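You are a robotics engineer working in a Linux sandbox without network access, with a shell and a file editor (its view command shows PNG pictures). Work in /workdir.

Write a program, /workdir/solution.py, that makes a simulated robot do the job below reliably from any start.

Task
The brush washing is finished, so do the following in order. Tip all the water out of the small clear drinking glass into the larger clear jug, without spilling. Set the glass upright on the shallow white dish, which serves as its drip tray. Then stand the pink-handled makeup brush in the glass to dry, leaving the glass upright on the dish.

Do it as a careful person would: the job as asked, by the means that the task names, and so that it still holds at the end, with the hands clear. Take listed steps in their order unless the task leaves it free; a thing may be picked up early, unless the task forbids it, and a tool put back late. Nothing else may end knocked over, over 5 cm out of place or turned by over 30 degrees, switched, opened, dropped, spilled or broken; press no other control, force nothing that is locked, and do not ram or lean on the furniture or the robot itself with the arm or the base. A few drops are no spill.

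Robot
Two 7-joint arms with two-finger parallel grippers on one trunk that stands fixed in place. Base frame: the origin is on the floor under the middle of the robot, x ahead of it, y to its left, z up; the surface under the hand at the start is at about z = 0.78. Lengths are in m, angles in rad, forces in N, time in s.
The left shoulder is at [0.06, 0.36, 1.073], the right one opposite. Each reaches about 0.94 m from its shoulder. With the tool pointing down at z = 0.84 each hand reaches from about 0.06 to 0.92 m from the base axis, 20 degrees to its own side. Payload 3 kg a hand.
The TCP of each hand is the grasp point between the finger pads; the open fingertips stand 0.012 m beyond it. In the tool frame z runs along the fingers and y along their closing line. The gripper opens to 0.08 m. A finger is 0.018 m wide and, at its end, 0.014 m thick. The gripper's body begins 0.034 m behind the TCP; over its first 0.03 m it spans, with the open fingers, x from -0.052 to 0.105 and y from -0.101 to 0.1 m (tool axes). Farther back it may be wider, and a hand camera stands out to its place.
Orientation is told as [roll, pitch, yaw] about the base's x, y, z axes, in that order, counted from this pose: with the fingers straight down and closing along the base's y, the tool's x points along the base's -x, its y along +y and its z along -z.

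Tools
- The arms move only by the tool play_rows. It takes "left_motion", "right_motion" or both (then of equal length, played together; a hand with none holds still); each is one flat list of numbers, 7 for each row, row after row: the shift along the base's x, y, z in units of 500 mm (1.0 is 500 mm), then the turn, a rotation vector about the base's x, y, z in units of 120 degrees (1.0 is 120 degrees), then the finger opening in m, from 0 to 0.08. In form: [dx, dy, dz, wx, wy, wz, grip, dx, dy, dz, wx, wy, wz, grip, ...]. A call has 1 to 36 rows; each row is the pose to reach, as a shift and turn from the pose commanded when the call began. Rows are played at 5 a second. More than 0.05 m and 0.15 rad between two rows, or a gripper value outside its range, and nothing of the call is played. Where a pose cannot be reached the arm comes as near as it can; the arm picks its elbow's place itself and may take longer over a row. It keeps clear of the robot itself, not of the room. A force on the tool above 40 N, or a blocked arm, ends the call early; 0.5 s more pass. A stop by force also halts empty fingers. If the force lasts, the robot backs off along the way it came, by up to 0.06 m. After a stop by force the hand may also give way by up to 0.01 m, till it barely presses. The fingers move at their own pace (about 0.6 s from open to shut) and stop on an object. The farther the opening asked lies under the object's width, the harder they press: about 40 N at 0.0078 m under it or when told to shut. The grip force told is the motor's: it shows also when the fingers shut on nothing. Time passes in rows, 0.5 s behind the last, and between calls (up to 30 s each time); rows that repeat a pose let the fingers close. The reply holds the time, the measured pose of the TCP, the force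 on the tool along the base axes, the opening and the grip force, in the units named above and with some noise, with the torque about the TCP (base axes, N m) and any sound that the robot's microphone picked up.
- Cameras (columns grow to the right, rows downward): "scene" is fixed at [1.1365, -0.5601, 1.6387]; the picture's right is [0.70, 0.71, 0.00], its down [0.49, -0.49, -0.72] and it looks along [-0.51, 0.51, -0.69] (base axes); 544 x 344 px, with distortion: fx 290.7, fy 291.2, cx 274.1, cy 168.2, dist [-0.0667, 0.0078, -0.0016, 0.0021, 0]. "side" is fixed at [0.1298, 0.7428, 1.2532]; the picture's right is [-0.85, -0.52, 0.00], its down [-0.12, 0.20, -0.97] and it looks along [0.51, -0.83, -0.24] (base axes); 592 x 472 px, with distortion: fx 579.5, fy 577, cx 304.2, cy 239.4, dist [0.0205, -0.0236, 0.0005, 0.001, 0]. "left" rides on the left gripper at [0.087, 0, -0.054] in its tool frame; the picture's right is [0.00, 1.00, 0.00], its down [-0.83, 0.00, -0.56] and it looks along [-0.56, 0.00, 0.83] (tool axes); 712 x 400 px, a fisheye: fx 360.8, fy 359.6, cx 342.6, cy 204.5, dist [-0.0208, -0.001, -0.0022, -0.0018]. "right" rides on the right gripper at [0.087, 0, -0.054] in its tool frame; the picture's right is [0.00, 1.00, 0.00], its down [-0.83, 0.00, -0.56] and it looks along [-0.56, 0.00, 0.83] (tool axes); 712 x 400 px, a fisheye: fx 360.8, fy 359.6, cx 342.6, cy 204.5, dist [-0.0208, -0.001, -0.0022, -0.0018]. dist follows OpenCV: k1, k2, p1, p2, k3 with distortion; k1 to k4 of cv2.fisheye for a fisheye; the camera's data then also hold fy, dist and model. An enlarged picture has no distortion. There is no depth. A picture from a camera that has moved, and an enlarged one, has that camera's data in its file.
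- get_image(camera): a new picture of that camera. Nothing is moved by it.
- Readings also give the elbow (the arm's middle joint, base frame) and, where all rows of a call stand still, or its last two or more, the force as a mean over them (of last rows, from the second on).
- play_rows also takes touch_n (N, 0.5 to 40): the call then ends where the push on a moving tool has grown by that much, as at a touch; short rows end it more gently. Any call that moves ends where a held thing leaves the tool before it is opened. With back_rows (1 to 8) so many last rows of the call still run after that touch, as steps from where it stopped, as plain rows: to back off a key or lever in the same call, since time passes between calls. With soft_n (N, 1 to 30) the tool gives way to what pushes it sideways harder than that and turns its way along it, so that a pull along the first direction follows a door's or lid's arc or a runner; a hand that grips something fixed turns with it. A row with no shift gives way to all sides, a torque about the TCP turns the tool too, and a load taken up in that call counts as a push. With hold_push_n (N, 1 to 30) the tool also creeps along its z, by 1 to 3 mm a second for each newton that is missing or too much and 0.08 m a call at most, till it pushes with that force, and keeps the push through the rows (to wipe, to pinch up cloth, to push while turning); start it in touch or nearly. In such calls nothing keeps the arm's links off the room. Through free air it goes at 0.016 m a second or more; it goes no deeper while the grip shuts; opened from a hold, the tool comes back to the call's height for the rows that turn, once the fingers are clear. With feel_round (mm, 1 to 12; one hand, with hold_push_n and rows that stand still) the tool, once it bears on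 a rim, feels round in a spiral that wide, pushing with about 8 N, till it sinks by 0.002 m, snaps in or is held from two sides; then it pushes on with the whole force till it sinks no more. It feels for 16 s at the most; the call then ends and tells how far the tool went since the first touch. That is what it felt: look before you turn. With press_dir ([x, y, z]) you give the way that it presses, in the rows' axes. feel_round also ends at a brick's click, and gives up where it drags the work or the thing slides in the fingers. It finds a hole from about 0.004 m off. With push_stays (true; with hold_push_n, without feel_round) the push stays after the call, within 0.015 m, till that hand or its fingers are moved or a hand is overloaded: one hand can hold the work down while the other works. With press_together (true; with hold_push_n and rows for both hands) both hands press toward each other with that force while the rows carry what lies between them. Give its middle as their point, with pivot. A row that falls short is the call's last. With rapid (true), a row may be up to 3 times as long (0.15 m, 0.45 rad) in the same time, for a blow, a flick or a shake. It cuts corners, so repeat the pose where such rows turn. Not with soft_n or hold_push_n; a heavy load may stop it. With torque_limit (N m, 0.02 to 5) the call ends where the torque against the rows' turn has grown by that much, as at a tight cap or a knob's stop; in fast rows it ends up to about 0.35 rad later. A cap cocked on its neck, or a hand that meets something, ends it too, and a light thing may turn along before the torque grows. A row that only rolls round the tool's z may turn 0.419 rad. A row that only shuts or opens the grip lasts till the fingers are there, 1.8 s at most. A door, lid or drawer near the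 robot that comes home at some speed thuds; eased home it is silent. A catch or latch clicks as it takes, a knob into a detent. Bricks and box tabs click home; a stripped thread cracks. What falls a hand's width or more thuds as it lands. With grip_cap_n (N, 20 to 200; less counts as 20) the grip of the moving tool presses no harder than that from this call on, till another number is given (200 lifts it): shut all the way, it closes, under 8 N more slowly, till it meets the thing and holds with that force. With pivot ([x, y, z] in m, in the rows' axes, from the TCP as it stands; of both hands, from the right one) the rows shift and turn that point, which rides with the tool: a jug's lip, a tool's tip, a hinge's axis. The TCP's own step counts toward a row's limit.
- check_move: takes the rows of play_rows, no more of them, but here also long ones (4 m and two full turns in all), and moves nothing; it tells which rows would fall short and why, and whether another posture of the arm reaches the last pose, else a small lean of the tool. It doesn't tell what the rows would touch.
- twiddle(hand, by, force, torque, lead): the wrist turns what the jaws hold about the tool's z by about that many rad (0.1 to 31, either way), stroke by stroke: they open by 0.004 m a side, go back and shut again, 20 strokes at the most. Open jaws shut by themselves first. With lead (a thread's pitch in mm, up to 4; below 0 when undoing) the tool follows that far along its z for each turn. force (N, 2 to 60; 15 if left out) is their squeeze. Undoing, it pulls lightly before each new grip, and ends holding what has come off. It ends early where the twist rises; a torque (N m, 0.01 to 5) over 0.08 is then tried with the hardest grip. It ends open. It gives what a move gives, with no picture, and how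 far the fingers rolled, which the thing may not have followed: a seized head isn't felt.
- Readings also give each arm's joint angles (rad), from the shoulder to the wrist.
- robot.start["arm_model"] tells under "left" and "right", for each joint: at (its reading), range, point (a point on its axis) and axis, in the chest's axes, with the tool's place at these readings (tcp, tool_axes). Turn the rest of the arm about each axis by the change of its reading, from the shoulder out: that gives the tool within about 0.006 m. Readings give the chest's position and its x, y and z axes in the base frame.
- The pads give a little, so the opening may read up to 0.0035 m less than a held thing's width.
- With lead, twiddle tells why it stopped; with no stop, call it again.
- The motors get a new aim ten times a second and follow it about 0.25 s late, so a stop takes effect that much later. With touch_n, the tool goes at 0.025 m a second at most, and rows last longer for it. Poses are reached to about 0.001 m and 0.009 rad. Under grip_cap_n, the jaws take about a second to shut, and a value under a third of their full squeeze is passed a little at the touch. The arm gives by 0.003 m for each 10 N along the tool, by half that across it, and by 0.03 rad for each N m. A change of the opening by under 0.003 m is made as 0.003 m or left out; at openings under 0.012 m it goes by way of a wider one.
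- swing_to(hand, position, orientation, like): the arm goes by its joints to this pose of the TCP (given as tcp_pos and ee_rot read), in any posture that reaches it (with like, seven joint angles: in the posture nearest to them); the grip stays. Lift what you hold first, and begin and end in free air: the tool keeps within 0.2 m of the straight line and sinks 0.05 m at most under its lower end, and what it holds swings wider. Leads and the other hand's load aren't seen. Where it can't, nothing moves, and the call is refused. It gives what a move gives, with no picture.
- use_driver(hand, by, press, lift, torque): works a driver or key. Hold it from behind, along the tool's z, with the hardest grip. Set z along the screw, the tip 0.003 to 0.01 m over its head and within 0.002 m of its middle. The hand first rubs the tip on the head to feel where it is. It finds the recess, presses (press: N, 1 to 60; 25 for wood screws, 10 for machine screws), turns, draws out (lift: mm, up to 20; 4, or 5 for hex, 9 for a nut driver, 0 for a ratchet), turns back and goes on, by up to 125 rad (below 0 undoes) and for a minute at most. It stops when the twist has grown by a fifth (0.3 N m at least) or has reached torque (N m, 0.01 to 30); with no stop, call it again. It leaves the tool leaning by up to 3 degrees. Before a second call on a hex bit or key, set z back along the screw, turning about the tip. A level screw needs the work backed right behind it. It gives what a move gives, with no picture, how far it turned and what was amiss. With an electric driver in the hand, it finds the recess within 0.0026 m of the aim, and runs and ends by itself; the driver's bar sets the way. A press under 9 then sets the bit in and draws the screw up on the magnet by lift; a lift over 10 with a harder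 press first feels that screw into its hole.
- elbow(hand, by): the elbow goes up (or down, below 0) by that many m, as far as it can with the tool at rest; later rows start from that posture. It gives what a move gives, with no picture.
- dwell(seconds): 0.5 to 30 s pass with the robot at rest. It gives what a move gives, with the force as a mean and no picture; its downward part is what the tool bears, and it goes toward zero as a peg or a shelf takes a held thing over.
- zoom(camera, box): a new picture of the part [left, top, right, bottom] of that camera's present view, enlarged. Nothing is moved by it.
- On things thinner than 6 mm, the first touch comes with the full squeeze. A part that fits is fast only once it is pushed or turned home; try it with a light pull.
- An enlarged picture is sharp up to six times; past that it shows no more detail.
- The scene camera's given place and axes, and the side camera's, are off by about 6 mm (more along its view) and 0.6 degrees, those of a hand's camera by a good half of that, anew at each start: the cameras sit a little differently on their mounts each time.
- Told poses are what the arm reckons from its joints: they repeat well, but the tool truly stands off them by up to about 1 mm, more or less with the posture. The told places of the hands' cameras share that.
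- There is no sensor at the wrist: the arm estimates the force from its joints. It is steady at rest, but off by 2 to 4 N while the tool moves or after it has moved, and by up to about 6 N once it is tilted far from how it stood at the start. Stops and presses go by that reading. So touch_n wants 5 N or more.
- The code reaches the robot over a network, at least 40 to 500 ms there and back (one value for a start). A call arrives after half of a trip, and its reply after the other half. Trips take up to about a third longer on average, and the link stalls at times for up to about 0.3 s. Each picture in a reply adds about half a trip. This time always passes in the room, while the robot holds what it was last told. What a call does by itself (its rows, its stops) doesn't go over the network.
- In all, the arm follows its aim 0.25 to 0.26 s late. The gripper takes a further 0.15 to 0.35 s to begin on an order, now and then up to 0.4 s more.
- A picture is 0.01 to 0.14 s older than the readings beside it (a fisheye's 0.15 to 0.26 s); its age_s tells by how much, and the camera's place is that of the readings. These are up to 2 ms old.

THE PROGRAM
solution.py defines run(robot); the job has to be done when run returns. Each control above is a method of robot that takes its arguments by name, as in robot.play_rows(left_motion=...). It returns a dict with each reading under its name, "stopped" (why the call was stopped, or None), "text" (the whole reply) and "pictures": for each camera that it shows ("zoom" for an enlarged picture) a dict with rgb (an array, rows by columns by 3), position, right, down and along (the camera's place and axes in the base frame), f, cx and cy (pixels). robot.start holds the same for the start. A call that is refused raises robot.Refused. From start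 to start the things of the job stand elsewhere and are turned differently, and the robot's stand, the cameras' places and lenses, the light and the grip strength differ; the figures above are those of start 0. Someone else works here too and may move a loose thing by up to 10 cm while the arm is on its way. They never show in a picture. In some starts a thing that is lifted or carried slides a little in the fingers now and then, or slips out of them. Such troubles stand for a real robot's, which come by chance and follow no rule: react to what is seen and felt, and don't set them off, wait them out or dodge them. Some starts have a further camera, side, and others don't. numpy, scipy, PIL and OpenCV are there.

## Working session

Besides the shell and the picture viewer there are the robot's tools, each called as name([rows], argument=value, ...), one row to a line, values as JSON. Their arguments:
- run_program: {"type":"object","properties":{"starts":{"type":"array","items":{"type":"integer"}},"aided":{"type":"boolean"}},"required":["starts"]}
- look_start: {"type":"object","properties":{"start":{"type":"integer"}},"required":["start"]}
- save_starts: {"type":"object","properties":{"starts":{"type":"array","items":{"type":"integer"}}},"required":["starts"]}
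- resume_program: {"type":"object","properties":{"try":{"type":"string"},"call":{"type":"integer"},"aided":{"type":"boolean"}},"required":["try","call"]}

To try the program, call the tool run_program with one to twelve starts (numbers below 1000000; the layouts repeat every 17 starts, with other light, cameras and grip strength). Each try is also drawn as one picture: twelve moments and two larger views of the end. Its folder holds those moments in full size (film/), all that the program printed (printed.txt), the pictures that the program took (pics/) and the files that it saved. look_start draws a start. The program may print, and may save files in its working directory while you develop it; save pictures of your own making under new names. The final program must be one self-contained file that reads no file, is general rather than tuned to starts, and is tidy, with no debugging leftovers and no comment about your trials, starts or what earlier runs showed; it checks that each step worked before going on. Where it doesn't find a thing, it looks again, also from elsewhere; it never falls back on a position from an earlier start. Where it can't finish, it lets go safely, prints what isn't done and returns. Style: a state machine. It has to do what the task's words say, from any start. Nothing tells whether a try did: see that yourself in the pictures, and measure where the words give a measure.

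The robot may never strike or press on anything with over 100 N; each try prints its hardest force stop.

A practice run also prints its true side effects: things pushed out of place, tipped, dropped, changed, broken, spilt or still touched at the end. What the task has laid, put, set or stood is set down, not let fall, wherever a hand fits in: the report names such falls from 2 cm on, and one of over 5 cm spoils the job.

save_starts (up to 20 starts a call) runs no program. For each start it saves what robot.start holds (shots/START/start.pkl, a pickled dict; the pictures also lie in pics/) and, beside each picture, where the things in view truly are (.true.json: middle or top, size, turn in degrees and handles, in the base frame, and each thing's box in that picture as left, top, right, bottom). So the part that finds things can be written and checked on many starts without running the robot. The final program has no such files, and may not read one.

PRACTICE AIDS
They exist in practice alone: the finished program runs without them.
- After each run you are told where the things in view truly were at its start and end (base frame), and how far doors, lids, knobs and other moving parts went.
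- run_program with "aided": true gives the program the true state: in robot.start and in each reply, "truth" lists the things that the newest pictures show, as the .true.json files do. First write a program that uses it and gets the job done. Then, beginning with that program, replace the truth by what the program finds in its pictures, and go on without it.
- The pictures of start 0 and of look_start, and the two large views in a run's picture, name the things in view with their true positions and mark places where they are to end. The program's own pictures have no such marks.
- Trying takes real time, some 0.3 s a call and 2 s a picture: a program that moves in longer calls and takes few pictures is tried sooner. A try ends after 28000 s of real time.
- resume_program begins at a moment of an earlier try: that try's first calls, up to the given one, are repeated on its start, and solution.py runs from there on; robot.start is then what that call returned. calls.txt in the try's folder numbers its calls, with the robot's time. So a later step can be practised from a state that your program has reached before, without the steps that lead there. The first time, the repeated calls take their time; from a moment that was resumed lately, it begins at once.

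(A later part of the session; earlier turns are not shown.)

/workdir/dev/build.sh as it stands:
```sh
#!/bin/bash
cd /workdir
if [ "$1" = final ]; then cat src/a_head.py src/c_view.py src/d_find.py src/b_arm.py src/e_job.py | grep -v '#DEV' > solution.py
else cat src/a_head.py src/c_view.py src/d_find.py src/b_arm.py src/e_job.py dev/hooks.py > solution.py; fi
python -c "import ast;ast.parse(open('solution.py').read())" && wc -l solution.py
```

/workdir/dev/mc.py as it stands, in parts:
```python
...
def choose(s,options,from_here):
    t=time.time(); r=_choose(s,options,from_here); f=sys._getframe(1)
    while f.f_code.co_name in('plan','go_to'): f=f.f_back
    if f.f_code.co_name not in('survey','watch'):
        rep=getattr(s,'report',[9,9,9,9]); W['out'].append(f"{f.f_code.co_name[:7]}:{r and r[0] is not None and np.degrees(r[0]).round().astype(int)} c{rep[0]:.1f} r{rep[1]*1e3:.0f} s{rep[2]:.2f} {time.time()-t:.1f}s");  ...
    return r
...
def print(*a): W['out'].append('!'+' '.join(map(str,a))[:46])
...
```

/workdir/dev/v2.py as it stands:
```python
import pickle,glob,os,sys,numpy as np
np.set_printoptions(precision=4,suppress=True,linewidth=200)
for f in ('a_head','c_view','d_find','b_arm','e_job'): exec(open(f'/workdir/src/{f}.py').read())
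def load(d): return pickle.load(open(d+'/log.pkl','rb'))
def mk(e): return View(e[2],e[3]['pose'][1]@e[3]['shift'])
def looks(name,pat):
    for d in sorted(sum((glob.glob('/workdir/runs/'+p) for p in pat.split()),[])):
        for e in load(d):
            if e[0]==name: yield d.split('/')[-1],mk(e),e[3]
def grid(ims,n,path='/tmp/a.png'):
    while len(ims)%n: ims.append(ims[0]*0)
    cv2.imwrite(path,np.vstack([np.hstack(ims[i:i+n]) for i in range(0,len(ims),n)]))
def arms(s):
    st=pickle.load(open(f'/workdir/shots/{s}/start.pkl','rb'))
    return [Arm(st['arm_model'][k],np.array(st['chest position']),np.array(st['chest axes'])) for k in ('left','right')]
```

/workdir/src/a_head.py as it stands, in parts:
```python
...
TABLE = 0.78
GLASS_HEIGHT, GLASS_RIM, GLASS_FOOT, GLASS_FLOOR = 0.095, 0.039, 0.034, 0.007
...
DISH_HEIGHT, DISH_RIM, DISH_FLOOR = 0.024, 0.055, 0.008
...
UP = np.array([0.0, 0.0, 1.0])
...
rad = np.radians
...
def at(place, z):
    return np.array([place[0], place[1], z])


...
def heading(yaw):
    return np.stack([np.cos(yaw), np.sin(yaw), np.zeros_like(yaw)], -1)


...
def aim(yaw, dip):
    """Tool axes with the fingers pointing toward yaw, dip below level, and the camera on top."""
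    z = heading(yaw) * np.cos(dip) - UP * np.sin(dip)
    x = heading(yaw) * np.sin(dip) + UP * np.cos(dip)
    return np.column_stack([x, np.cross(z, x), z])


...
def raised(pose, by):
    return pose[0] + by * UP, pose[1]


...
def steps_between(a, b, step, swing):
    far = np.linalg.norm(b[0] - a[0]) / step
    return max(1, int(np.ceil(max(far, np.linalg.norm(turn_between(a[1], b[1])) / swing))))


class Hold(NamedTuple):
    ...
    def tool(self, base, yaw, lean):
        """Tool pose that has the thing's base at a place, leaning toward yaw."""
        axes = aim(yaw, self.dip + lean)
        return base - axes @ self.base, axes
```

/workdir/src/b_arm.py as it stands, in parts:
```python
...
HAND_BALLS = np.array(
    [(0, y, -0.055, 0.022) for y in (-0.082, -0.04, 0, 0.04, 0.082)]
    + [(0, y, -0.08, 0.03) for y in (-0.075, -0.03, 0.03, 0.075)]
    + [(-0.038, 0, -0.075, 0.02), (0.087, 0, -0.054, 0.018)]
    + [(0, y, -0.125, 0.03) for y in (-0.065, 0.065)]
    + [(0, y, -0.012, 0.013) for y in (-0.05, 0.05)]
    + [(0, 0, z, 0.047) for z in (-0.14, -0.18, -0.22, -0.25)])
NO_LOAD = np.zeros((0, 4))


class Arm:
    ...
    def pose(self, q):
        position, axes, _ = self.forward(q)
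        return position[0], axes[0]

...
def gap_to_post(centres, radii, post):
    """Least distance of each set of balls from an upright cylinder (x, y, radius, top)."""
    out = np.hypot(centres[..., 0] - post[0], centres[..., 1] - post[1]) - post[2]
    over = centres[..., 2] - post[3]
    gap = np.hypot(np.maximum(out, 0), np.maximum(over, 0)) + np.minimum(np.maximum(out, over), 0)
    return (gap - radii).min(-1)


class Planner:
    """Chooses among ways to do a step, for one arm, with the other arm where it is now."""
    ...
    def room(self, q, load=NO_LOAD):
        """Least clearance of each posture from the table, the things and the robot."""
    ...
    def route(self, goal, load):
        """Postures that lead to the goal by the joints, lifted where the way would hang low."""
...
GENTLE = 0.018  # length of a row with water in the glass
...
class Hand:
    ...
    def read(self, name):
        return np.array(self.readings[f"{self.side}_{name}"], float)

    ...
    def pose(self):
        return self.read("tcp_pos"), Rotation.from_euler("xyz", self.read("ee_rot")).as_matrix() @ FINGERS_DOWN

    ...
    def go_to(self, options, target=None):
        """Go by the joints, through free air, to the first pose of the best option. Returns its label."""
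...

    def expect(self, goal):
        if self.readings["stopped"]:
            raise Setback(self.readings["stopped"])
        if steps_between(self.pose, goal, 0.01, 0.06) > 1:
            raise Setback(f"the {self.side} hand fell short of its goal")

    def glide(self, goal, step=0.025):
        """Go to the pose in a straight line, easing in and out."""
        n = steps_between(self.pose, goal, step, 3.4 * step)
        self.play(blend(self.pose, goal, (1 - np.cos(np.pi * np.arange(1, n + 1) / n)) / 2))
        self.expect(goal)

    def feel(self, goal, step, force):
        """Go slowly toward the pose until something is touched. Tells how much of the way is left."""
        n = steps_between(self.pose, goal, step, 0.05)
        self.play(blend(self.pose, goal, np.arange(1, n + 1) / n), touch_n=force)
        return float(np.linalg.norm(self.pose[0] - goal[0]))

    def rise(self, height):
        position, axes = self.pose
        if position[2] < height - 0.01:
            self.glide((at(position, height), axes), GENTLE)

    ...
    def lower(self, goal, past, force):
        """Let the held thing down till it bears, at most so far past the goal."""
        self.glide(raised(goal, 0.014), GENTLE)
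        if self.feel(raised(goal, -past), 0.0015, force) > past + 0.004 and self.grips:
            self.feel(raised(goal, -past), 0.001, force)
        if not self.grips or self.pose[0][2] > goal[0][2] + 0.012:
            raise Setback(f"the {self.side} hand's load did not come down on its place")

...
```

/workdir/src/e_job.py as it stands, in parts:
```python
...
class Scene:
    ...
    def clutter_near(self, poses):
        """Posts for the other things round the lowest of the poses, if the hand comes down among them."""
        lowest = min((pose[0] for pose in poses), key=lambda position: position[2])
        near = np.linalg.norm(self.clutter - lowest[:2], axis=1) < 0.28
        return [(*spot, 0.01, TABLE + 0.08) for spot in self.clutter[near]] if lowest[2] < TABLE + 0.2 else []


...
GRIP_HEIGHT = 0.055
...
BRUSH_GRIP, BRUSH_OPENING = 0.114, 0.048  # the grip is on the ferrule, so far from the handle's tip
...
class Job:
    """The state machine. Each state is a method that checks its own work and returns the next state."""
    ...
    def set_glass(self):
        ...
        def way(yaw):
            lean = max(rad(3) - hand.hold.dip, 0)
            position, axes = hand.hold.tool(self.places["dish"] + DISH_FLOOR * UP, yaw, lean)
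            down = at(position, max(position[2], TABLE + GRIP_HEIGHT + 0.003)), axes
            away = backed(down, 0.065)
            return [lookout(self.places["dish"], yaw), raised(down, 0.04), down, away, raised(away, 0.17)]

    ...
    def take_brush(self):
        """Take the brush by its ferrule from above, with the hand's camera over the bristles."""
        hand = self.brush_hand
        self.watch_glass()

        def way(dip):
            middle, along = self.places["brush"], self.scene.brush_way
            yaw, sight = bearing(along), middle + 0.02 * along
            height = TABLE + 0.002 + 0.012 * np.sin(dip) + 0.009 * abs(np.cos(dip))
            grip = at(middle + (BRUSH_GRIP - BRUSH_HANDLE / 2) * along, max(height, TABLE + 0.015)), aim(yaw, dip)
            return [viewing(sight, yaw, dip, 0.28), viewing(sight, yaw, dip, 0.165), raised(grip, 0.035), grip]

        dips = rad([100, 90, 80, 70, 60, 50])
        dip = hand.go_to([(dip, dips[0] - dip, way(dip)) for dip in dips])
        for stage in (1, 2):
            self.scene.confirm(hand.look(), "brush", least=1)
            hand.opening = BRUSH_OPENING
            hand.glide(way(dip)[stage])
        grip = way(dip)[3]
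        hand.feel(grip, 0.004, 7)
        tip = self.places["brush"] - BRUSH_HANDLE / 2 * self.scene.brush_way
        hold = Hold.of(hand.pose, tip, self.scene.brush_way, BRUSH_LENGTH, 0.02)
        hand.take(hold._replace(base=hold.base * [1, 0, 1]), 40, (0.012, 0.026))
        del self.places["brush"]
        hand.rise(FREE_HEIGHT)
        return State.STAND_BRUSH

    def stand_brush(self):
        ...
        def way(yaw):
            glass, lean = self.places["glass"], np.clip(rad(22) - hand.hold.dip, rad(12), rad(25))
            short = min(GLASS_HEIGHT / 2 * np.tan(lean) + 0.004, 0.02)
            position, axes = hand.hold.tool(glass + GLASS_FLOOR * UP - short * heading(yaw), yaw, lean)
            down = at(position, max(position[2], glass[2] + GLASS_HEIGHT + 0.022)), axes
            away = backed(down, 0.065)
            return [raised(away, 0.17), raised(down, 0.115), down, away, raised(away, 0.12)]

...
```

```bash
cd /workdir; export OMP_NUM_THREADS=1 OPENBLAS_NUM_THREADS=1
cat > /tmp/c.py <<'E'
exec(open('/workdir/dev/v2.py').read())
import json
for s in range(17):
    things={}
    for f in glob.glob(f'/workdir/shots/{s}/pics/*.true.json'):
        t=json.load(open(f)); t=t if isinstance(t,list) else t['things']
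        for x in t:
            if 'centre' in x and 'size' in x: things[(x['name'],tuple(np.round(x['centre'],2)))]=x
    B=[x for x in things.values() if x['name']=='makeup brush' and not (abs(x['yaw']-176)<1 and x['centre'][1]>-.15)][0]
    if s==1:
        for x in things.values(): print(x['name'],x['centre'],x['size'],x.get('yaw'))
    yaw=rad(B['yaw']); mid=at(B['centre'],TABLE+.015)-.0385*heading(yaw); g=mid+(BRUSH_GRIP-.048)*heading(yaw)
    out=[]
    for dip in (100,90,80,70):
        A=aim(yaw,rad(dip)); hb=HAND_BALLS.copy(); hb[13:15,1]*=.034/.05; C=g+hb[:,:3]@A.T; best=(9,'',0)
        for x in things.values():
            if x is B or x['name'] in('rinse glass',) or x['centre'][2]<TABLE or max(x['size'])>.4: continue
            R=Rotation.from_euler('z',x.get('yaw',0),degrees=True).as_matrix(); sz=np.array(x['size'])
            if x['name']=='trinket dish': d=np.array([gap_to_post(C[k:k+1],hb[k:k+1,3],(*x['centre'][:2],.039,TABLE+.103)) for k in range(len(C))])
            else: d=np.linalg.norm(np.maximum(np.abs((C-x['centre'])@R)-sz/2,0),axis=1)-hb[:,3]
            if d.min()<best[0]: best=(d.min(),x['name'][-6:],d.argmin())
        out.append(f'{dip}: {best[0]*1e3:4.0f} {best[1]:6} b{best[2]:<2}')
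    print(s,np.round(g[:2],3),round(B['yaw']),' | '.join(out))
E
python /tmp/c.py; for s in 007_start1 007_start2 012_start13 012_start14 012_start18 012_start19; do echo $s; grep -i -E "brush|dip" runs/$s/printed.txt | head -5 | cut -c1-200; done
```

```text
0 [ 0.666 -0.434] -162 100:  134 t dish b8  | 90:  134 t dish b8  | 80:  134 t dish b8  | 70:  136 t dish b4 
rinse glass [0.732, 0.442, 0.828] [0.078, 0.074, 0.095] -150.0
water jug [0.723, 0.051, 0.852] [0.173, 0.12, 0.145] 18.0
trinket dish [0.629, -0.16, 0.792] [0.11, 0.11, 0.024] -65.0
makeup brush [0.806, -0.235, 0.796] [0.173, 0.031, 0.031] 63.0
1 [ 0.818 -0.21 ] 63 100:   60 t dish b0  | 90:   55 t dish b5  | 80:   51 t dish b5  | 70:   49 t dish b5 
2 [ 0.755 -0.28 ] 89 100:   58 t dish b5  | 90:   68 t dish b5  | 80:   78 t dish b5  | 70:   86 t dish b0 
3 [ 0.646 -0.347] 16 100:   99 t dish b5  | 90:  100 t dish b5  | 80:  101 t dish b5  | 70:  103 t dish b0 
4 [ 0.594 -0.469] -91 100:  187 t dish b9  | 90:  174 t dish b9  | 80:  161 t dish b9  | 70:  141 t dish b16
5 [ 0.626 -0.279] 179 100:   -2 t dish b8  | 90:    3 t dish b8  | 80:    9 t dish b4  | 70:   15 t dish b4 
6 [ 0.635 -0.377] -83 100:  119 t dish b9  | 90:  106 t dish b9  | 80:   93 t dish b9  | 70:   77 t dish b15
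7 [ 0.727 -0.573] -25 100:  216 t dish b5  | 90:  206 t dish b5  | 80:  196 t dish b5  | 70:  187 t dish b5 
8 [ 0.654 -0.431] -59 100:   97 t dish b5  | 90:   85 t dish b5  | 80:   73 t dish b5  | 70:   63 t dish b5 
9 [ 0.318 -0.454] -80 100:  115 t dish b9  | 90:  102 t dish b9  | 80:   91 t dish b9  | 70:   74 t dish b15
10 [ 0.577 -0.304] -69 100:  150 t dish b5  | 90:  136 t dish b5  | 80:  121 t dish b11 | 70:  100 t dish b11
11 [ 0.688 -0.34 ] 80 100:   56 t dish b10 | 90:   60 t dish b10 | 80:   66 t dish b10 | 70:   74 t dish b10
12 [ 0.748 -0.298] 82 100:   29 t dish b10 | 90:   37 t dish b10 | 80:   47 t dish b10 | 70:   59 t dish b10
13 [ 0.765 -0.271] 5 100:   77 t dish b5  | 90:   66 t dish b5  | 80:   56 t dish b5  | 70:   48 t dish b5 
14 [ 0.831 -0.27 ] 30 100:  118 t dish b0  | 90:  109 t dish b5  | 80:  101 t dish b5  | 70:   94 t dish b5 
15 [ 0.639 -0.378] 6 100:  201 t dish b5  | 90:  199 t dish b5  | 80:  198 t dish b5  | 70:  197 t dish b5 
16 [ 0.683 -0.421] 75 100:  104 t dish b10 | 90:  110 t dish b10 | 80:  119 t dish b10 | 70:  130 t dish b10
007_start1
007_start2
012_start13
012_start14
012_start18
012_start19
```

```bash
cd /workdir; cat src/a_head.py src/c_view.py src/d_find.py src/b_arm.py src/e_job.py > solution.py; cat >> solution.py <<'E'

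def run(robot):
    job = Job(robot); h = job.right
    A = aim(0.0, 0.0); y = -0.38
    h.go_to([(None, 0, [(np.array([0.47, y, 1.0]), A), (np.array([0.47, y, 0.8]), A), (np.array([0.66, y, 0.83]), A)])])
    h.opening = 0.02
    out = []; top = 0.80
    for x in np.arange(0.47, 0.70, 0.004):
        h.glide((np.array([x - 0.004, y, top + 0.035]), A)); h.glide((np.array([x, y, top + 0.035]), A))
        left = h.feel((np.array([x, y, 0.775]), A), 0.003, 7)
        z = h.pose[0][2]; top = max(top, z); out.append((round(x, 3), round((z - TABLE) * 1e3, 1)))
        first = next((a for a, b in out if b > 0), None)
        if first and x > first + 0.125: break
    print(' '.join(f'{a}:{b}' for a, b in out))
E
```

```text
(no output)
```

run_program(starts=[1], aided=true)

```text
start 1: the program crashed; ended at 16 s after 9 calls; force stops 0; side effects: none; picture: runs/018_start1/film.png
truly, at the start (base frame, m): rinse glass middle [0.732, 0.442, 0.828], turned -150.0 degrees; water jug middle [0.723, 0.051, 0.852], turned 18.0 degrees; trinket dish middle [0.629, -0.16, 0.792], turned -65.0 degrees; makeup brush middle [0.806, -0.235, 0.796], turned 63.0 degrees
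truly, at the end (base frame, m): rinse glass middle [0.732, 0.442, 0.828], turned -150.0 degrees; water jug middle [0.723, 0.051, 0.852], turned 18.0 degrees; trinket dish middle [0.629, -0.16, 0.792], turned -65.0 degrees; makeup brush middle [0.806, -0.235, 0.796], turned 63.0 degrees
truly, parts that move: right table drawer slides from 0 (shut) to 330 (open) mm: 0 at the start, 0 to 0 on the way, 0 at the end
Traceback (most recent call last):
  File "solution.py", line 1254, in run
    h.go_to([(None, 0, [(np.array([0.47, y, 1.0]), A), (np.array([0.47, y, 0.8]), A), (np.array([0.66, y, 0.83]), A)])])
    ~~~~~~~^^^^^^^^^^^^^^^^^^^^^^^^^^^^^^^^^^^^^^^^^^^^^^^^^^^^^^^^^^^^^^^^^^^^^^^^^^^^^^^^^^^^^^^^^^^^^^^^^^^^^^^^^^^^^
  File "solution.py", line 725, in go_to
    self.swing(stop)
    ~~~~~~~~~~^^^^^^
  File "solution.py", line 739, in swing
    self.swing(posture, halvings - 1)
    ~~~~~~~~~~^^^^^^^^^^^^^^^^^^^^^^^
  File "solution.py", line 739, in swing
    self.swing(posture, halvings - 1)
    ~~~~~~~~~~^^^^^^^^^^^^^^^^^^^^^^^
  File "solution.py", line 739, in swing
    self.swing(posture, halvings - 1)
    ~~~~~~~~~~^^^^^^^^^^^^^^^^^^^^^^^
  File "solution.py", line 733, in swing
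    self.call("swing_to", hand=self.side, position=position.tolist(), orientation=angles.tolist(),
    ~~~~~~~~~^^^^^^^^^^^^^^^^^^^^^^^^^^^^^^^^^^^^^^^^^^^^^^^^^^^^^^^^^^^^^^^^^^^^^^^^^^^^^^^^^^^^^
  File "solution.py", line 689, in call
    raise Setback(f"{control} was refused: {refusal}") from None
<run_path>.Setback: swing_to was refused: it found no way there; nothing moved
```

```bash
cd /workdir; export OMP_NUM_THREADS=1 OPENBLAS_NUM_THREADS=1; cat runs/018_start1/calls.txt; cat > /tmp/p.py <<'E'
exec(open('/workdir/dev/v2.py').read())
st=pickle.load(open('/workdir/shots/1/start.pkl','rb')); L,R=arms(1)
P=Planner(R,np.array(st['right_joint angles']),L,np.array(st['left_joint angles']),[],[])
A=aim(0.,0.); y=-.38
r=P.choose([(None, 0, [(np.array([0.47, y, 1.0]), A), (np.array([0.47, y, 0.8]), A), (np.array([0.66, y, 0.83]), A)])],False)
print(r,P.report); print(R.low,R.high); print(P.q)
stops=P.route(r[1],NO_LOAD); print(stops)
way=np.concatenate([np.linspace(a,b,5)[1:] for a,b in zip([P.q,*stops],stops)])
for q in way: print(q,R.pose(q)[0],P.room(q))
E
python /tmp/p.py; cat runs/016_start6/printed.txt | head -30; cat runs/015_start6/printed.txt | head
```

```text
1 2.3 s swing_to
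2 8.3 s swing_to
3 12.3 s swing_to
4 14.6 s swing_to
5 16.3 s swing_to
(None, array([ 0.9273, -1.0905, -1.5517,  3.0037,  2.7947,  0.8793, -0.9383])) (np.float64(5.019417543817257), np.float64(-0.015818292273883327), np.float64(0.029999999999999805), np.float64(0.12343919725855779))
[-2.8623 -1.7279 -2.8623  0.1047 -2.8623 -0.576  -3.6477] [2.8623 1.7279 2.8623 3.0369 2.8623 3.1241 2.0769]
[ 0.384  0.026  0.134  1.634 -0.003  1.482  0.518]
[[ 0.5651 -0.3462 -0.4279  2.0906  0.9296  1.2811  0.0326]
 [ 0.7462 -0.7184 -0.9898  2.5471  1.8621  1.0802 -0.4529]
 [ 0.9273 -1.0905 -1.5517  3.0037  2.7947  0.8793 -0.9383]]
[ 0.4293 -0.067  -0.0065  1.7481  0.2301  1.4318  0.3966] [ 0.5402 -0.0957  1.2341] [0.2322]
[ 0.4745 -0.1601 -0.1469  1.8623  0.4633  1.3816  0.2753] [ 0.5313 -0.1148  1.2484] [0.2668]
[ 0.5198 -0.2531 -0.2874  1.9764  0.6964  1.3313  0.1539] [ 0.5277 -0.1399  1.2683] [0.2866]
[ 0.5651 -0.3462 -0.4279  2.0906  0.9296  1.2811  0.0326] [ 0.5286 -0.1735  1.2895] [0.2764]
[ 0.6104 -0.4392 -0.5684  2.2047  1.1627  1.2309 -0.0888] [ 0.5325 -0.2172  1.3064] [0.2557]
[ 0.6556 -0.5323 -0.7088  2.3188  1.3958  1.1807 -0.2102] [ 0.5376 -0.2696  1.3122] [0.2237]
[ 0.7009 -0.6253 -0.8493  2.433   1.629   1.1304 -0.3315] [ 0.5419 -0.326   1.3007] [0.1912]
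[ 0.7462 -0.7184 -0.9898  2.5471  1.8621  1.0802 -0.4529] [ 0.5433 -0.3785  1.268 ] [0.1595]
[ 0.7914 -0.8114 -1.1303  2.6613  2.0952  1.03   -0.5742] [ 0.5396 -0.4176  1.2144] [0.1305]
[ 0.8367 -0.9044 -1.2707  2.7754  2.3284  0.9798 -0.6956] [ 0.528  -0.4341  1.1448] [0.1]
[ 0.882  -0.9975 -1.4112  2.8895  2.5615  0.9295 -0.8169] [ 0.5057 -0.4218  1.0691] [0.0397]
[ 0.9273 -1.0905 -1.5517  3.0037  2.7947  0.8793 -0.9383] [ 0.47 -0.38  1.  ] [-0.0156]
[0.157 0.674 0.073 1.161 0.747 1.475 1.295] [0.7346 0.0756 1.0872] [ 0.5888 -0.4119  1.0401]
share 0.125 [0.24 0.63 0.07 1.26 0.47 1.36 0.97] up [ 0.46 -0.16 -0.87] ok 69.9 [0.719 0.069 1.049] [ 0.02 -0.   -0.03 -0.    0.01  0.   -0.01]
share 0.25 [0.32 0.58 0.07 1.35 0.2  1.25 0.65] up [ 0.17 -0.15 -0.97] ok 71.1 [0.707 0.063 1.027] [ 0.   -0.   -0.    0.   -0.   -0.01  0.  ]
share 0.375 [ 0.4   0.54  0.07  1.45 -0.08  1.14  0.33] up [-0.03  0.03 -1.  ] ok 72.3 [0.699 0.051 1.02 ] [ 0.    0.   -0.   -0.    0.    0.01  0.  ]
share 0.5 [ 0.48  0.49  0.08  1.54 -0.35  1.03  0.01] up [-0.06  0.28 -0.96] ok 73.5 [0.689 0.027 1.023] [-0.01 -0.    0.01 -0.   -0.01  0.    0.  ]
share 0.625 [ 0.56  0.44  0.08  1.64 -0.63  0.92 -0.31] up [ 0.1   0.48 -0.87] ok 74.7 [ 0.673 -0.009  1.032] [-0.02  0.    0.02 -0.   -0.01  0.01  0.01]
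share 0.75 [ 0.64  0.4   0.08  1.73 -0.91  0.8  -0.63] up [ 0.38  0.52 -0.76] ok 76.0 [ 0.644 -0.056  1.041] [-0.04  0.    0.04 -0.   -0.03  0.01  0.02]
share 0.875 [ 0.72  0.35  0.08  1.83 -1.18  0.69 -0.95] up [ 0.67  0.35 -0.65] ok 77.2 [ 0.599 -0.108  1.045] [-0.02  0.    0.02 -0.   -0.01  0.    0.  ]
share 1.0 [ 0.81  0.31  0.08  1.92 -1.46  0.58 -1.27] up [ 0.82  0.   -0.57] ok 78.4 [ 0.536 -0.155  1.04 ] [-0.04 -0.    0.05  0.   -0.02  0.01  0.01]
[0.157 0.674 0.073 1.161 0.747 1.475 1.295] [0.7348 0.0757 1.0873] [ 0.5884 -0.4116  1.0399]
mid 0 swing_to was refused: it found no way there; nothing moved
mid 0.02 swing_to was refused: it found no way there; nothing moved
mid 0.04 swing_to was refused: it found no way there; nothing moved
mid 0.07 swing_to was refused: it found no way there; nothing moved
mid 0.1 swing_to was refused: it found no way there; nothing moved
share 0.25 ok 70.9 [0.707 0.063 1.027] [-0.    0.    0.01 -0.01 -0.01  0.01  0.  ]
back ok 72.6 [0.735 0.076 1.087] [-0.03  0.    0.05  0.   -0.03 -0.01  0.01]
share 0.75 swing_to was refused: it found no way there; nothing moved
share 1 swing_to was refused: it found no way there; nothing moved
```

View /workdir/runs/018_start1/film.png

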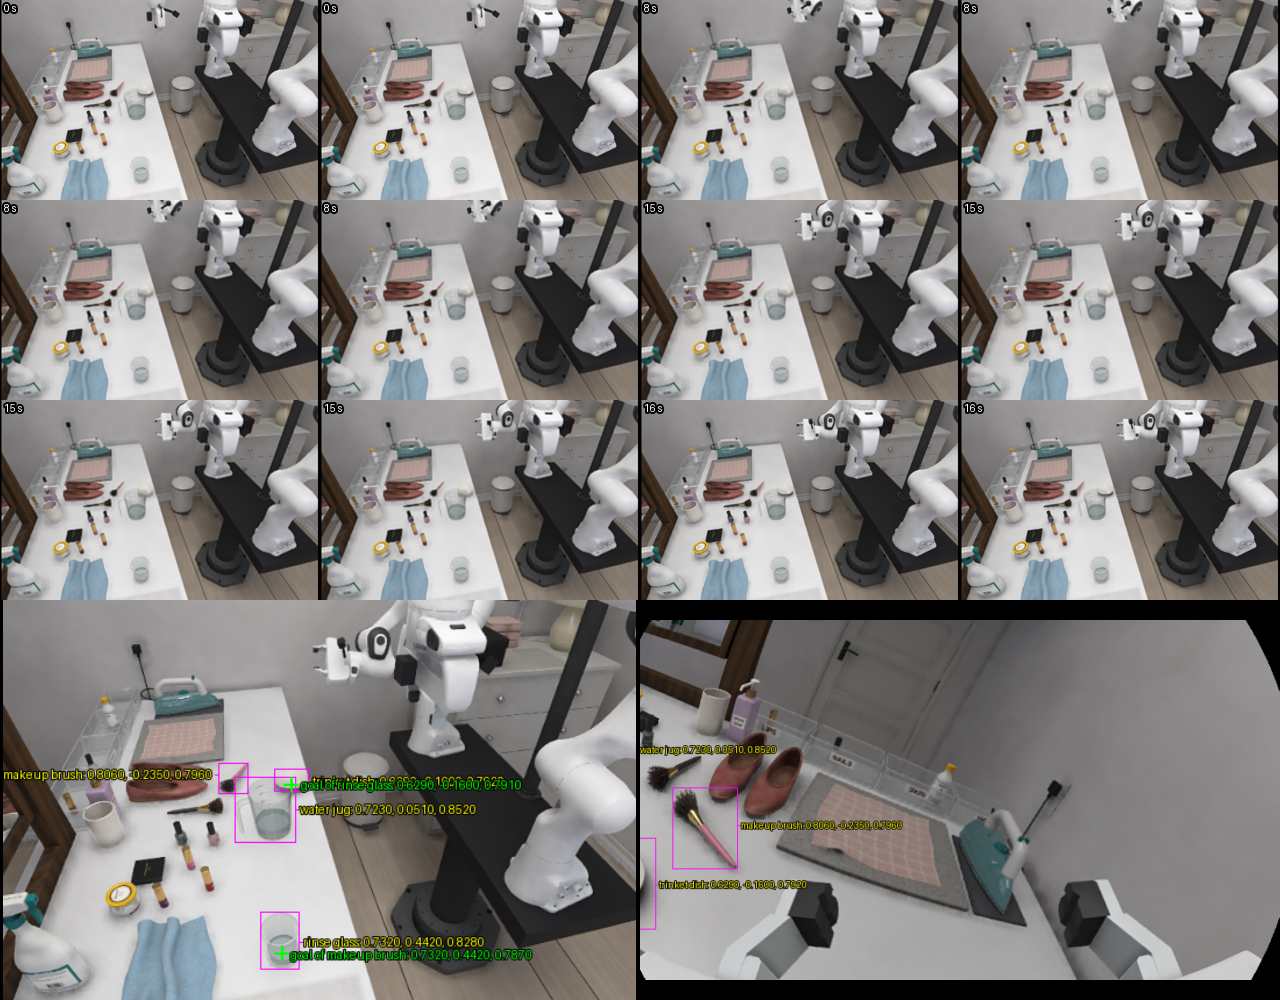

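```bash
cd /workdir; export OMP_NUM_THREADS=1 OPENBLAS_NUM_THREADS=1; sed -i 's/y = -0.38/y = -0.7/; s/0\.47/0.52/g' solution.py; diff <(cat src/a_head.py src/c_view.py src/d_find.py src/b_arm.py src/e_job.py) solution.py | head -30;  sed -i 's/y=-.38/y=-.7/; s/0\.47/0.52/g' /tmp/p.py; python /tmp/p.py | head -1
```

```text
1249a1250,1263
> 
> def run(robot):
>     job = Job(robot); h = job.right
>     A = aim(0.0, 0.0); y = -0.7
>     h.go_to([(None, 0, [(np.array([0.52, y, 1.0]), A), (np.array([0.52, y, 0.8]), A), (np.array([0.66, y, 0.83]), A)])])
>     h.opening = 0.02
>     out = []; top = 0.80
>     for x in np.arange(0.52, 0.70, 0.004):
>         h.glide((np.array([x - 0.004, y, top + 0.035]), A)); h.glide((np.array([x, y, top + 0.035]), A))
>         left = h.feel((np.array([x, y, 0.775]), A), 0.003, 7)
>         z = h.pose[0][2]; top = max(top, z); out.append((round(x, 3), round((z - TABLE) * 1e3, 1)))
>         first = next((a for a, b in out if b > 0), None)
>         if first and x > first + 0.125: break
>     print(' '.join(f'{a}:{b}' for a, b in out))
(None, array([-0.8811,  0.1612,  0.0038,  2.4562,  2.1943,  1.2449,  0.418 ])) (np.float64(0.26825474880080413), np.float64(0.05127859374494692), np.float64(0.47575989180456), np.float64(0.16416682688209527))
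```

run_program(starts=[1], aided=true)

```text
start 1: the program ran to its end; ended at 254 s after 128 calls; force stops 0; side effects: none; picture: runs/019_start1/film.png
truly, at the start (base frame, m): rinse glass middle [0.732, 0.442, 0.828], turned -150.0 degrees; water jug middle [0.723, 0.051, 0.852], turned 18.0 degrees; trinket dish middle [0.629, -0.16, 0.792], turned -65.0 degrees; makeup brush middle [0.806, -0.235, 0.796], turned 63.0 degrees
truly, at the end (base frame, m): rinse glass middle [0.732, 0.442, 0.828], turned -150.0 degrees; water jug middle [0.723, 0.051, 0.852], turned 18.0 degrees; trinket dish middle [0.629, -0.16, 0.792], turned -65.0 degrees; makeup brush middle [0.806, -0.235, 0.796], turned 63.0 degrees; right table drawer middle [0.769, -0.58, 0.671], slid to 0.0 (shut 0.0, open 0.33); silicone iron rest middle [1.0, -0.82, 0.783], turned 90.0 degrees; iron middle [1.0, -0.82, 0.862], turned 0.0 degrees; iron heat dial middle [1.015, -0.82, 0.865], turned to 0.0 degrees (shut 0.0, open 270.0); wool pressing mat middle [1.02, -0.545, 0.786], turned 90.0 degrees; cotton neckerchief middle [1.02, -0.54, 0.793], its own corners [[1.161, -0.676, 0.793], [1.157, -0.41, 0.793], [0.884, -0.413, 0.793], [0.891, -0.676, 0.793]], 98% lying open
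truly, parts that move: right table drawer slides from 0 (shut) to 330 (open) mm: 0 at the start, 0 to 0 on the way, 0 at the end; iron heat dial turns from 0 (shut) to 270 (open) degrees: 0 at the start, 0 to 0 on the way, 0 at the end
solution.py:1254: UserWarning: Gimbal lock detected. Setting third angle to zero since it is not possible to uniquely determine all angles.
  h.go_to([(None, 0, [(np.array([0.52, y, 1.0]), A), (np.array([0.52, y, 0.8]), A), (np.array([0.66, y, 0.83]), A)])])
0.52:-4.3 0.524:-5.1 0.528:-5.1 0.532:-5.6 0.536:-4.9 0.54:-5.7 0.544:-4.8 0.548:-4.2 0.552:-5.1 0.556:9.0 0.56:8.8 0.564:8.8 0.568:8.7 0.572:9.1 0.576:9.3 0.58:9.7 0.584:10.0 0.588:10.4 0.592:10.3 0.596:10.5 0.6:14.7 0.604:17.4 0.608:18.5 0.612:51.9 0.616:52.0 0.62:52.0 0.624:52.0 0.628:51.7 0.632:51.7 0.636:51.8 0.64:51.8 0.644:51.9 0.648:52.0 0.652:51.8 0.656:51.7 0.66:51.7 0.664:51.9 0.668:51.9 0.672:51.8 0.676:51.7 0.68:51.8 0.684:51.9
```

```bash
cd /workdir; export OMP_NUM_THREADS=1 OPENBLAS_NUM_THREADS=1
python - <<'E'
p='src/b_arm.py'; s=open(p).read()
def rep(a,b):
    global s
    assert s.count(a)==1,a
    s=s.replace(a,b)
rep("(-0.038, 0, -0.075, 0.02)","(-0.035, 0, -0.062, 0.02)")
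rep("NO_LOAD = np.zeros((0, 4))\n","HEEL = np.array([-0.052, 0.0, -0.044])  # front corner of the gripper's body, opposite the camera\nNO_LOAD = np.zeros((0, 4))\n")
rep('''    def expect(self, goal):
''','''    def expect(self, goal, within=0.01):
''')
rep("steps_between(self.pose, goal, 0.01, 0.06) > 1","steps_between(self.pose, goal, within, 6 * within) > 1")
rep("def glide(self, goal, step=0.025):","def glide(self, goal, step=0.025, within=0.01):")
rep('''/ n)) / 2))
        self.expect(goal)''','''/ n)) / 2))
        self.expect(goal, within)''')
rep("self.glide((at(position, height), axes), GENTLE)","self.glide((at(position, height), axes), GENTLE, 0.04)")
rep("        self.glide(raised(goal, 0.014), GENTLE)\n","        self.feel(raised(goal, 0.012), 0.005, 10)\n")
open(p,'w').write(s)

p='src/e_job.py'; s=open(p).read()
rep("TABLE + 0.08) for spot","TABLE + 0.05) for spot")
rep('''            lean = max(rad(3) - hand.hold.dip, 0)
            position, axes = hand.hold.tool(self.places["dish"] + DISH_FLOOR * UP, yaw, lean)
            down = at(position, max(position[2], TABLE + GRIP_HEIGHT + 0.003)), axes
''','''            # The glass comes down on its front edge, leaning enough for the heel to clear the dish's rim.
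            floor = self.places["dish"] + DISH_FLOOR * UP
            wanting = DISH_HEIGHT + 0.003 - DISH_FLOOR - (HEEL - hand.hold.base) @ hand.hold.up
            lean = np.clip(wanting / (GLASS_FOOT + DISH_RIM), 0, rad(12))
            down = hand.hold.tool(floor + GLASS_FOOT * np.sin(lean) * UP, yaw, lean)
''')
rep("dips = rad([100, 90, 80, 70, 60, 50])","dips = rad([100, 90, 80, 70])")
rep("[(dip, dips[0] - dip, way(dip)) for dip in dips]","[(dip, 5 * (dips[0] - dip) ** 2, way(dip)) for dip in dips]")
rep('''            glass, lean = self.places["glass"], np.clip(rad(22) - hand.hold.dip, rad(12), rad(25))
            short = min(GLASS_HEIGHT / 2 * np.tan(lean) + 0.004, 0.02)
            position, axes = hand.hold.tool(glass + GLASS_FLOOR * UP - short * heading(yaw), yaw, lean)
            down = at(position, max(position[2], glass[2] + GLASS_HEIGHT + 0.022)), axes
''','''            # The handle goes in short of the middle, so that the heel passes outside the glass.
            glass, lean = self.places["glass"], np.clip(hand.hold.dip + rad(20), rad(3), rad(12))
            position, axes = hand.hold.tool(glass + GLASS_FLOOR * UP, yaw, lean)
            short = np.clip((position + axes @ HEEL - glass) @ heading(yaw) + GLASS_RIM + 0.008, 0.012, 0.021)
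            down = at(position - short * heading(yaw), max(position[2], glass[2] + GLASS_HEIGHT + 0.022)), axes
''')
open(p,'w').write(s)
E
grep -v '^   plan' runs/017_start6/dbg.txt | sed -n 14,48p | cut -c1-150
(timeout 450 python dev/mc.py 0 0 "range(9)" > /tmp/m1.txt &  timeout 450 python dev/mc.py 0 0 "range(9,17)" > /tmp/m2.txt; wait); cat /tmp/m1.txt /tmp/m2.txt
```

```text
   find glass 0.38 0.98 [0.6748 0.2458 0.78  ]   err [-6.2 -5.2]
   find brush 0.38 0.08 [ 0.5123 -0.014   0.79  ] 98.4  
LOOK survey_R2 t 13.4 [ 0.3297 -0.24    1.2203] w 0.0799 F [ 1.  -0.5  0.3] q [ 0.368 -0.712  0.002  2.309  0.065  1.707  0.374]
   find jug 0.38 0.73 [ 0.6222 -0.1762  0.78  ]   err [ -88.  -190.6]
   find dish 0.38 1.43 [ 0.6291 -0.1743  0.78  ]   err [-3.9  0.7]
   find glass 0.38 0.57 [ 0.2222 -0.4396  0.78  ]   err [-458.8 -690.6]
   find brush 0.38 1.61 [ 0.6213 -0.311   0.79  ] -84.5  
LOOK survey_R3 t 18.4 [ 0.5503 -0.0195  1.2202] w 0.0799 F [ 0.3 -1.4 -0.1] q [0.506 0.239 0.08  1.347 0.077 1.703 0.588]
   find jug 0.38 1.32 [0.7093 0.0143 0.78  ]   err [-0.9 -0.2]
   find dish 0.38 1.42 [ 0.631  -0.1733  0.78  ]   err [-2.   1.7]
   find glass 0.38 1.31 [0.6808 0.2529 0.78  ]   err [-0.2  1.9]
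   find brush 0.38 1.48 [ 0.6248 -0.3117  0.79  ] -83.6  
   find_handle [0.6365 0.0754 0.78  ]
LOOK take_glass_L1 t 30.1 [0.6044 0.3177 1.0395] w 0.0799 F [-0.8 -1.9 -5.2] q [ 0.33  -0.117 -0.3    2.44   1.595  0.51   1.091]
   find jug 0.13 1.10 [0.7129 0.0135 0.78  ]  d 3.7 err [ 2.7 -0.9]
   find glass 0.13 0.99 [0.6813 0.2526 0.78  ]  d 0.6 err [0.3 1.6]
LOOK take_glass_L2 t 32.3 [0.616  0.3074 0.94  ] w 0.0799 F [ 1.3 -3.1 -3.4] q [ 0.386  0.182 -0.449  2.447  2.168  0.934  0.504]
   find jug 0.13 0.91 [0.7155 0.0087 0.78  ]  d 8.4 err [ 5.3 -5.8]
   find glass 0.13 1.14 [0.682  0.2507 0.78  ]  d 2.0 err [ 1.  -0.3]
LOOK take_glass_L3 t 34.6 [0.6282 0.2955 0.8411] w 0.0799 F [-1.8 -1.8 -5.5] q [ 0.255  0.595 -0.36   2.361  2.386  1.471  0.291]
   find jug 0.13 0.86 [0.7157 0.0058 0.78  ]  d 10.7 err [ 5.5 -8.7]
   find glass 0.13 1.00 [0.682  0.2491 0.78  ]  d 1.6 err [ 1.  -1.9]
   feel left 0.0004 F [-0.4 -2.7 -6.1] 
LOOK take_glass_L4 t 38.7 [0.6771 0.2532 0.8346] w 0.0799 F [-0.4 -2.7 -6.1] q [ 0.284  0.667 -0.29   2.204  2.482  1.367  0.319]
   held [-2.5  0.5  2.7] [-2.8  0.5 -0. ] [1.6 6.1] err [-3.2  1.3  2.5] tilt -1.6 true 0
   fingers 0.0723 42.0
PRINT TAKE_GLASS: stopped in row 8 (left hand): the held thing left the tool; the commanded pose is now the measured one
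   fingers 0.0 32.6
PRINT The left hand has lost its load.
   fingers 0.0799 0.1
LOOK survey_L3 t 51.6 [0.5002 0.2401 1.2198] w 0.0799 F [-1.3  0.7 -0.7] q [ 0.25  -0.216 -0.005  1.899  0.044  1.625  0.244]
   find glass 0.38 0.89 [0.6718 0.2411 0.78  ]   err [-5.2 -2.9]
LOOK survey_R4 t 54.7 [ 0.5001 -0.2402  1.22  ] w 0.0799 F [ 0.5 -0.1 -0.2] q [ 0.243 -0.215  0.005  1.897  0.042  1.627  0.241]
   find glass 0.38 0.63 [ 0.6004 -0.1836  0.78  ]   err [ -76.6 -427.6]
LOOK survey_L4 t 57.3 [0.3295 0.2402 1.2201] w 0.0799 F [ 0.1  2.4 -0.4] q [ 0.365 -0.716  0.003  2.313  0.066  1.707  0.374]
0 True t95 take_gl:-40 c0.4 r70 s0.39 3.9s | pour:-105 c0.1 r70 s0.43 0.2s | set_gla:-10 c0.4 r49 s0.75 0.4s | take_br:100 c0.1 r122 s0.77 0.4s | stand_b:0 c0.3 r67 s0.34 0.5s
1 True t99 take_gl:-40 c0.5 r57 s0.41 2.7s | pour:-105 c0.1 r70 s0.41 0.2s | set_gla:-10 c0.5 r49 s0.69 0.4s | take_br:90 c3.8 r-1 s0.03 0.3s | stand_b:49 c0.5 r124 s0.54 0.4s
2 True t97 take_gl:-50 c0.5 r46 s0.31 3.0s | pour:-115 c0.1 r70 s0.35 0.1s | set_gla:-10 c0.5 r49 s0.76 0.3s | take_br:90 c2.2 r2 s0.36 0.3s | stand_b:59 c0.4 r165 s0.49 0.3s
3 True t97 take_gl:-40 c0.5 r69 s0.35 3.7s | pour:-105 c0.1 r70 s0.45 0.2s | set_gla:-10 c0.4 r39 s0.62 0.5s | take_br:100 c0.2 r96 s0.36 0.3s | stand_b:5 c0.4 r53 s0.37 0.5s
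4 True t94 take_gl:-40 c0.5 r62 s0.36 4.2s | pour:-130 c0.2 r70 s0.37 0.2s | set_gla:-10 c0.5 r49 s0.79 0.5s | take_br:100 c0.1 r160 s0.81 0.4s | stand_b:-3 c0.3 r60 s0.35 0.6s
5 True t98 take_gl:-30 c0.5 r70 s0.35 4.2s | pour:-120 c0.2 r70 s0.35 0.2s | set_gla:-10 c1.1 r23 s0.67 0.5s | take_br:90 c1.9 r3 s0.85 0.4s | stand_b:62 c0.3 r99 s0.57 0.5s
6 True t95 take_gl:-40 c0.5 r70 s0.38 2.7s | pour:-105 c0.2 r70 s0.39 0.2s | set_gla:-10 c0.5 r49 s0.72 0.4s | take_br:100 c0.1 r107 s0.92 0.4s | stand_b:-2 c0.3 r57 s0.38 0.5s
7 True t97 take_gl:-80 c0.7 r70 s0.39 2.9s | pour:-110 c0.1 r70 s0.41 0.1s | set_gla:-10 c0.8 r63 s0.58 0.3s | take_br:90 c0.5 r156 s0.63 0.2s | stand_b:41 c0.5 r123 s0.56 0.4s
8 True t96 take_gl:-40 c0.5 r68 s0.35 3.5s | pour:-130 c0.2 r70 s0.37 0.2s | set_gla:-10 c1.8 r19 s0.37 0.5s | take_br:100 c0.1 r50 s1.03 0.4s | stand_b:-10 c0.3 r47 s0.45 0.7s
bad 0 of 9
9 True t97 take_gl:-50 c0.4 r70 s0.36 3.2s | pour:-120 c0.1 r70 s0.36 0.1s | set_gla:-40 c0.9 r29 s0.40 0.4s | take_br:100 c1.4 r33 s0.03 0.2s | stand_b:99 c0.9 r70 s0.22 0.3s
10 True t99 take_gl:-40 c0.5 r56 s0.39 3.9s | pour:-100 c0.1 r70 s0.36 0.2s | set_gla:-10 c1.0 r25 s0.53 0.5s | take_br:100 c0.1 r55 s0.72 0.3s | stand_b:47 c0.4 r62 s0.39 0.5s
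11 True t101 take_gl:-40 c0.5 r43 s0.35 4.4s | pour:-105 c0.1 r70 s0.35 0.1s | set_gla:-10 c0.5 r49 s0.74 0.4s | take_br:100 c0.4 r50 s0.37 0.3s | stand_b:38 c0.4 r125 s0.37 0.5s
12 True t100 take_gl:-40 c0.4 r70 s0.45 3.1s | pour:-100 c0.1 r70 s0.39 0.2s | set_gla:-10 c1.4 r22 s0.53 0.4s | take_br:90 c0.6 r37 s0.35 0.3s | stand_b:59 c0.3 r98 s0.88 0.5s
13 True t100 take_gl:-40 c0.5 r59 s0.41 3.6s | pour:-125 c0.2 r70 s0.34 0.1s | set_gla:0 c1.2 r20 s0.80 0.4s | take_br:80 c1.7 r17 s0.55 0.4s | stand_b:53 c0.5 r87 s0.50 0.4s
14 True t99 take_gl:-40 c0.6 r70 s0.32 1.3s | pour:-105 c0.4 r70 s0.31 0.1s | set_gla:-10 c0.5 r48 s0.64 0.3s | take_br:80 c2.5 r14 s0.36 0.3s | stand_b:-9 c0.5 r50 s0.50 0.3s
15 True t102 take_gl:-40 c0.4 r53 s0.34 3.7s | pour:-135 c0.2 r70 s0.42 0.2s | set_gla:0 c1.5 r13 s0.72 0.4s | take_br:100 c0.2 r116 s0.38 0.3s | stand_b:62 c0.5 r75 s0.63 0.5s
16 True t99 take_gl:-40 c0.5 r57 s0.41 2.0s | pour:-105 c0.2 r70 s0.41 0.1s | set_gla:-10 c0.6 r49 s0.72 0.4s | take_br:90 c0.4 r57 s0.35 0.3s | stand_b:47 c0.3 r125 s0.56 0.4s
bad 0 of 8
```

```bash
cd /workdir; dev/build.sh
```

```text
1306 solution.py
```

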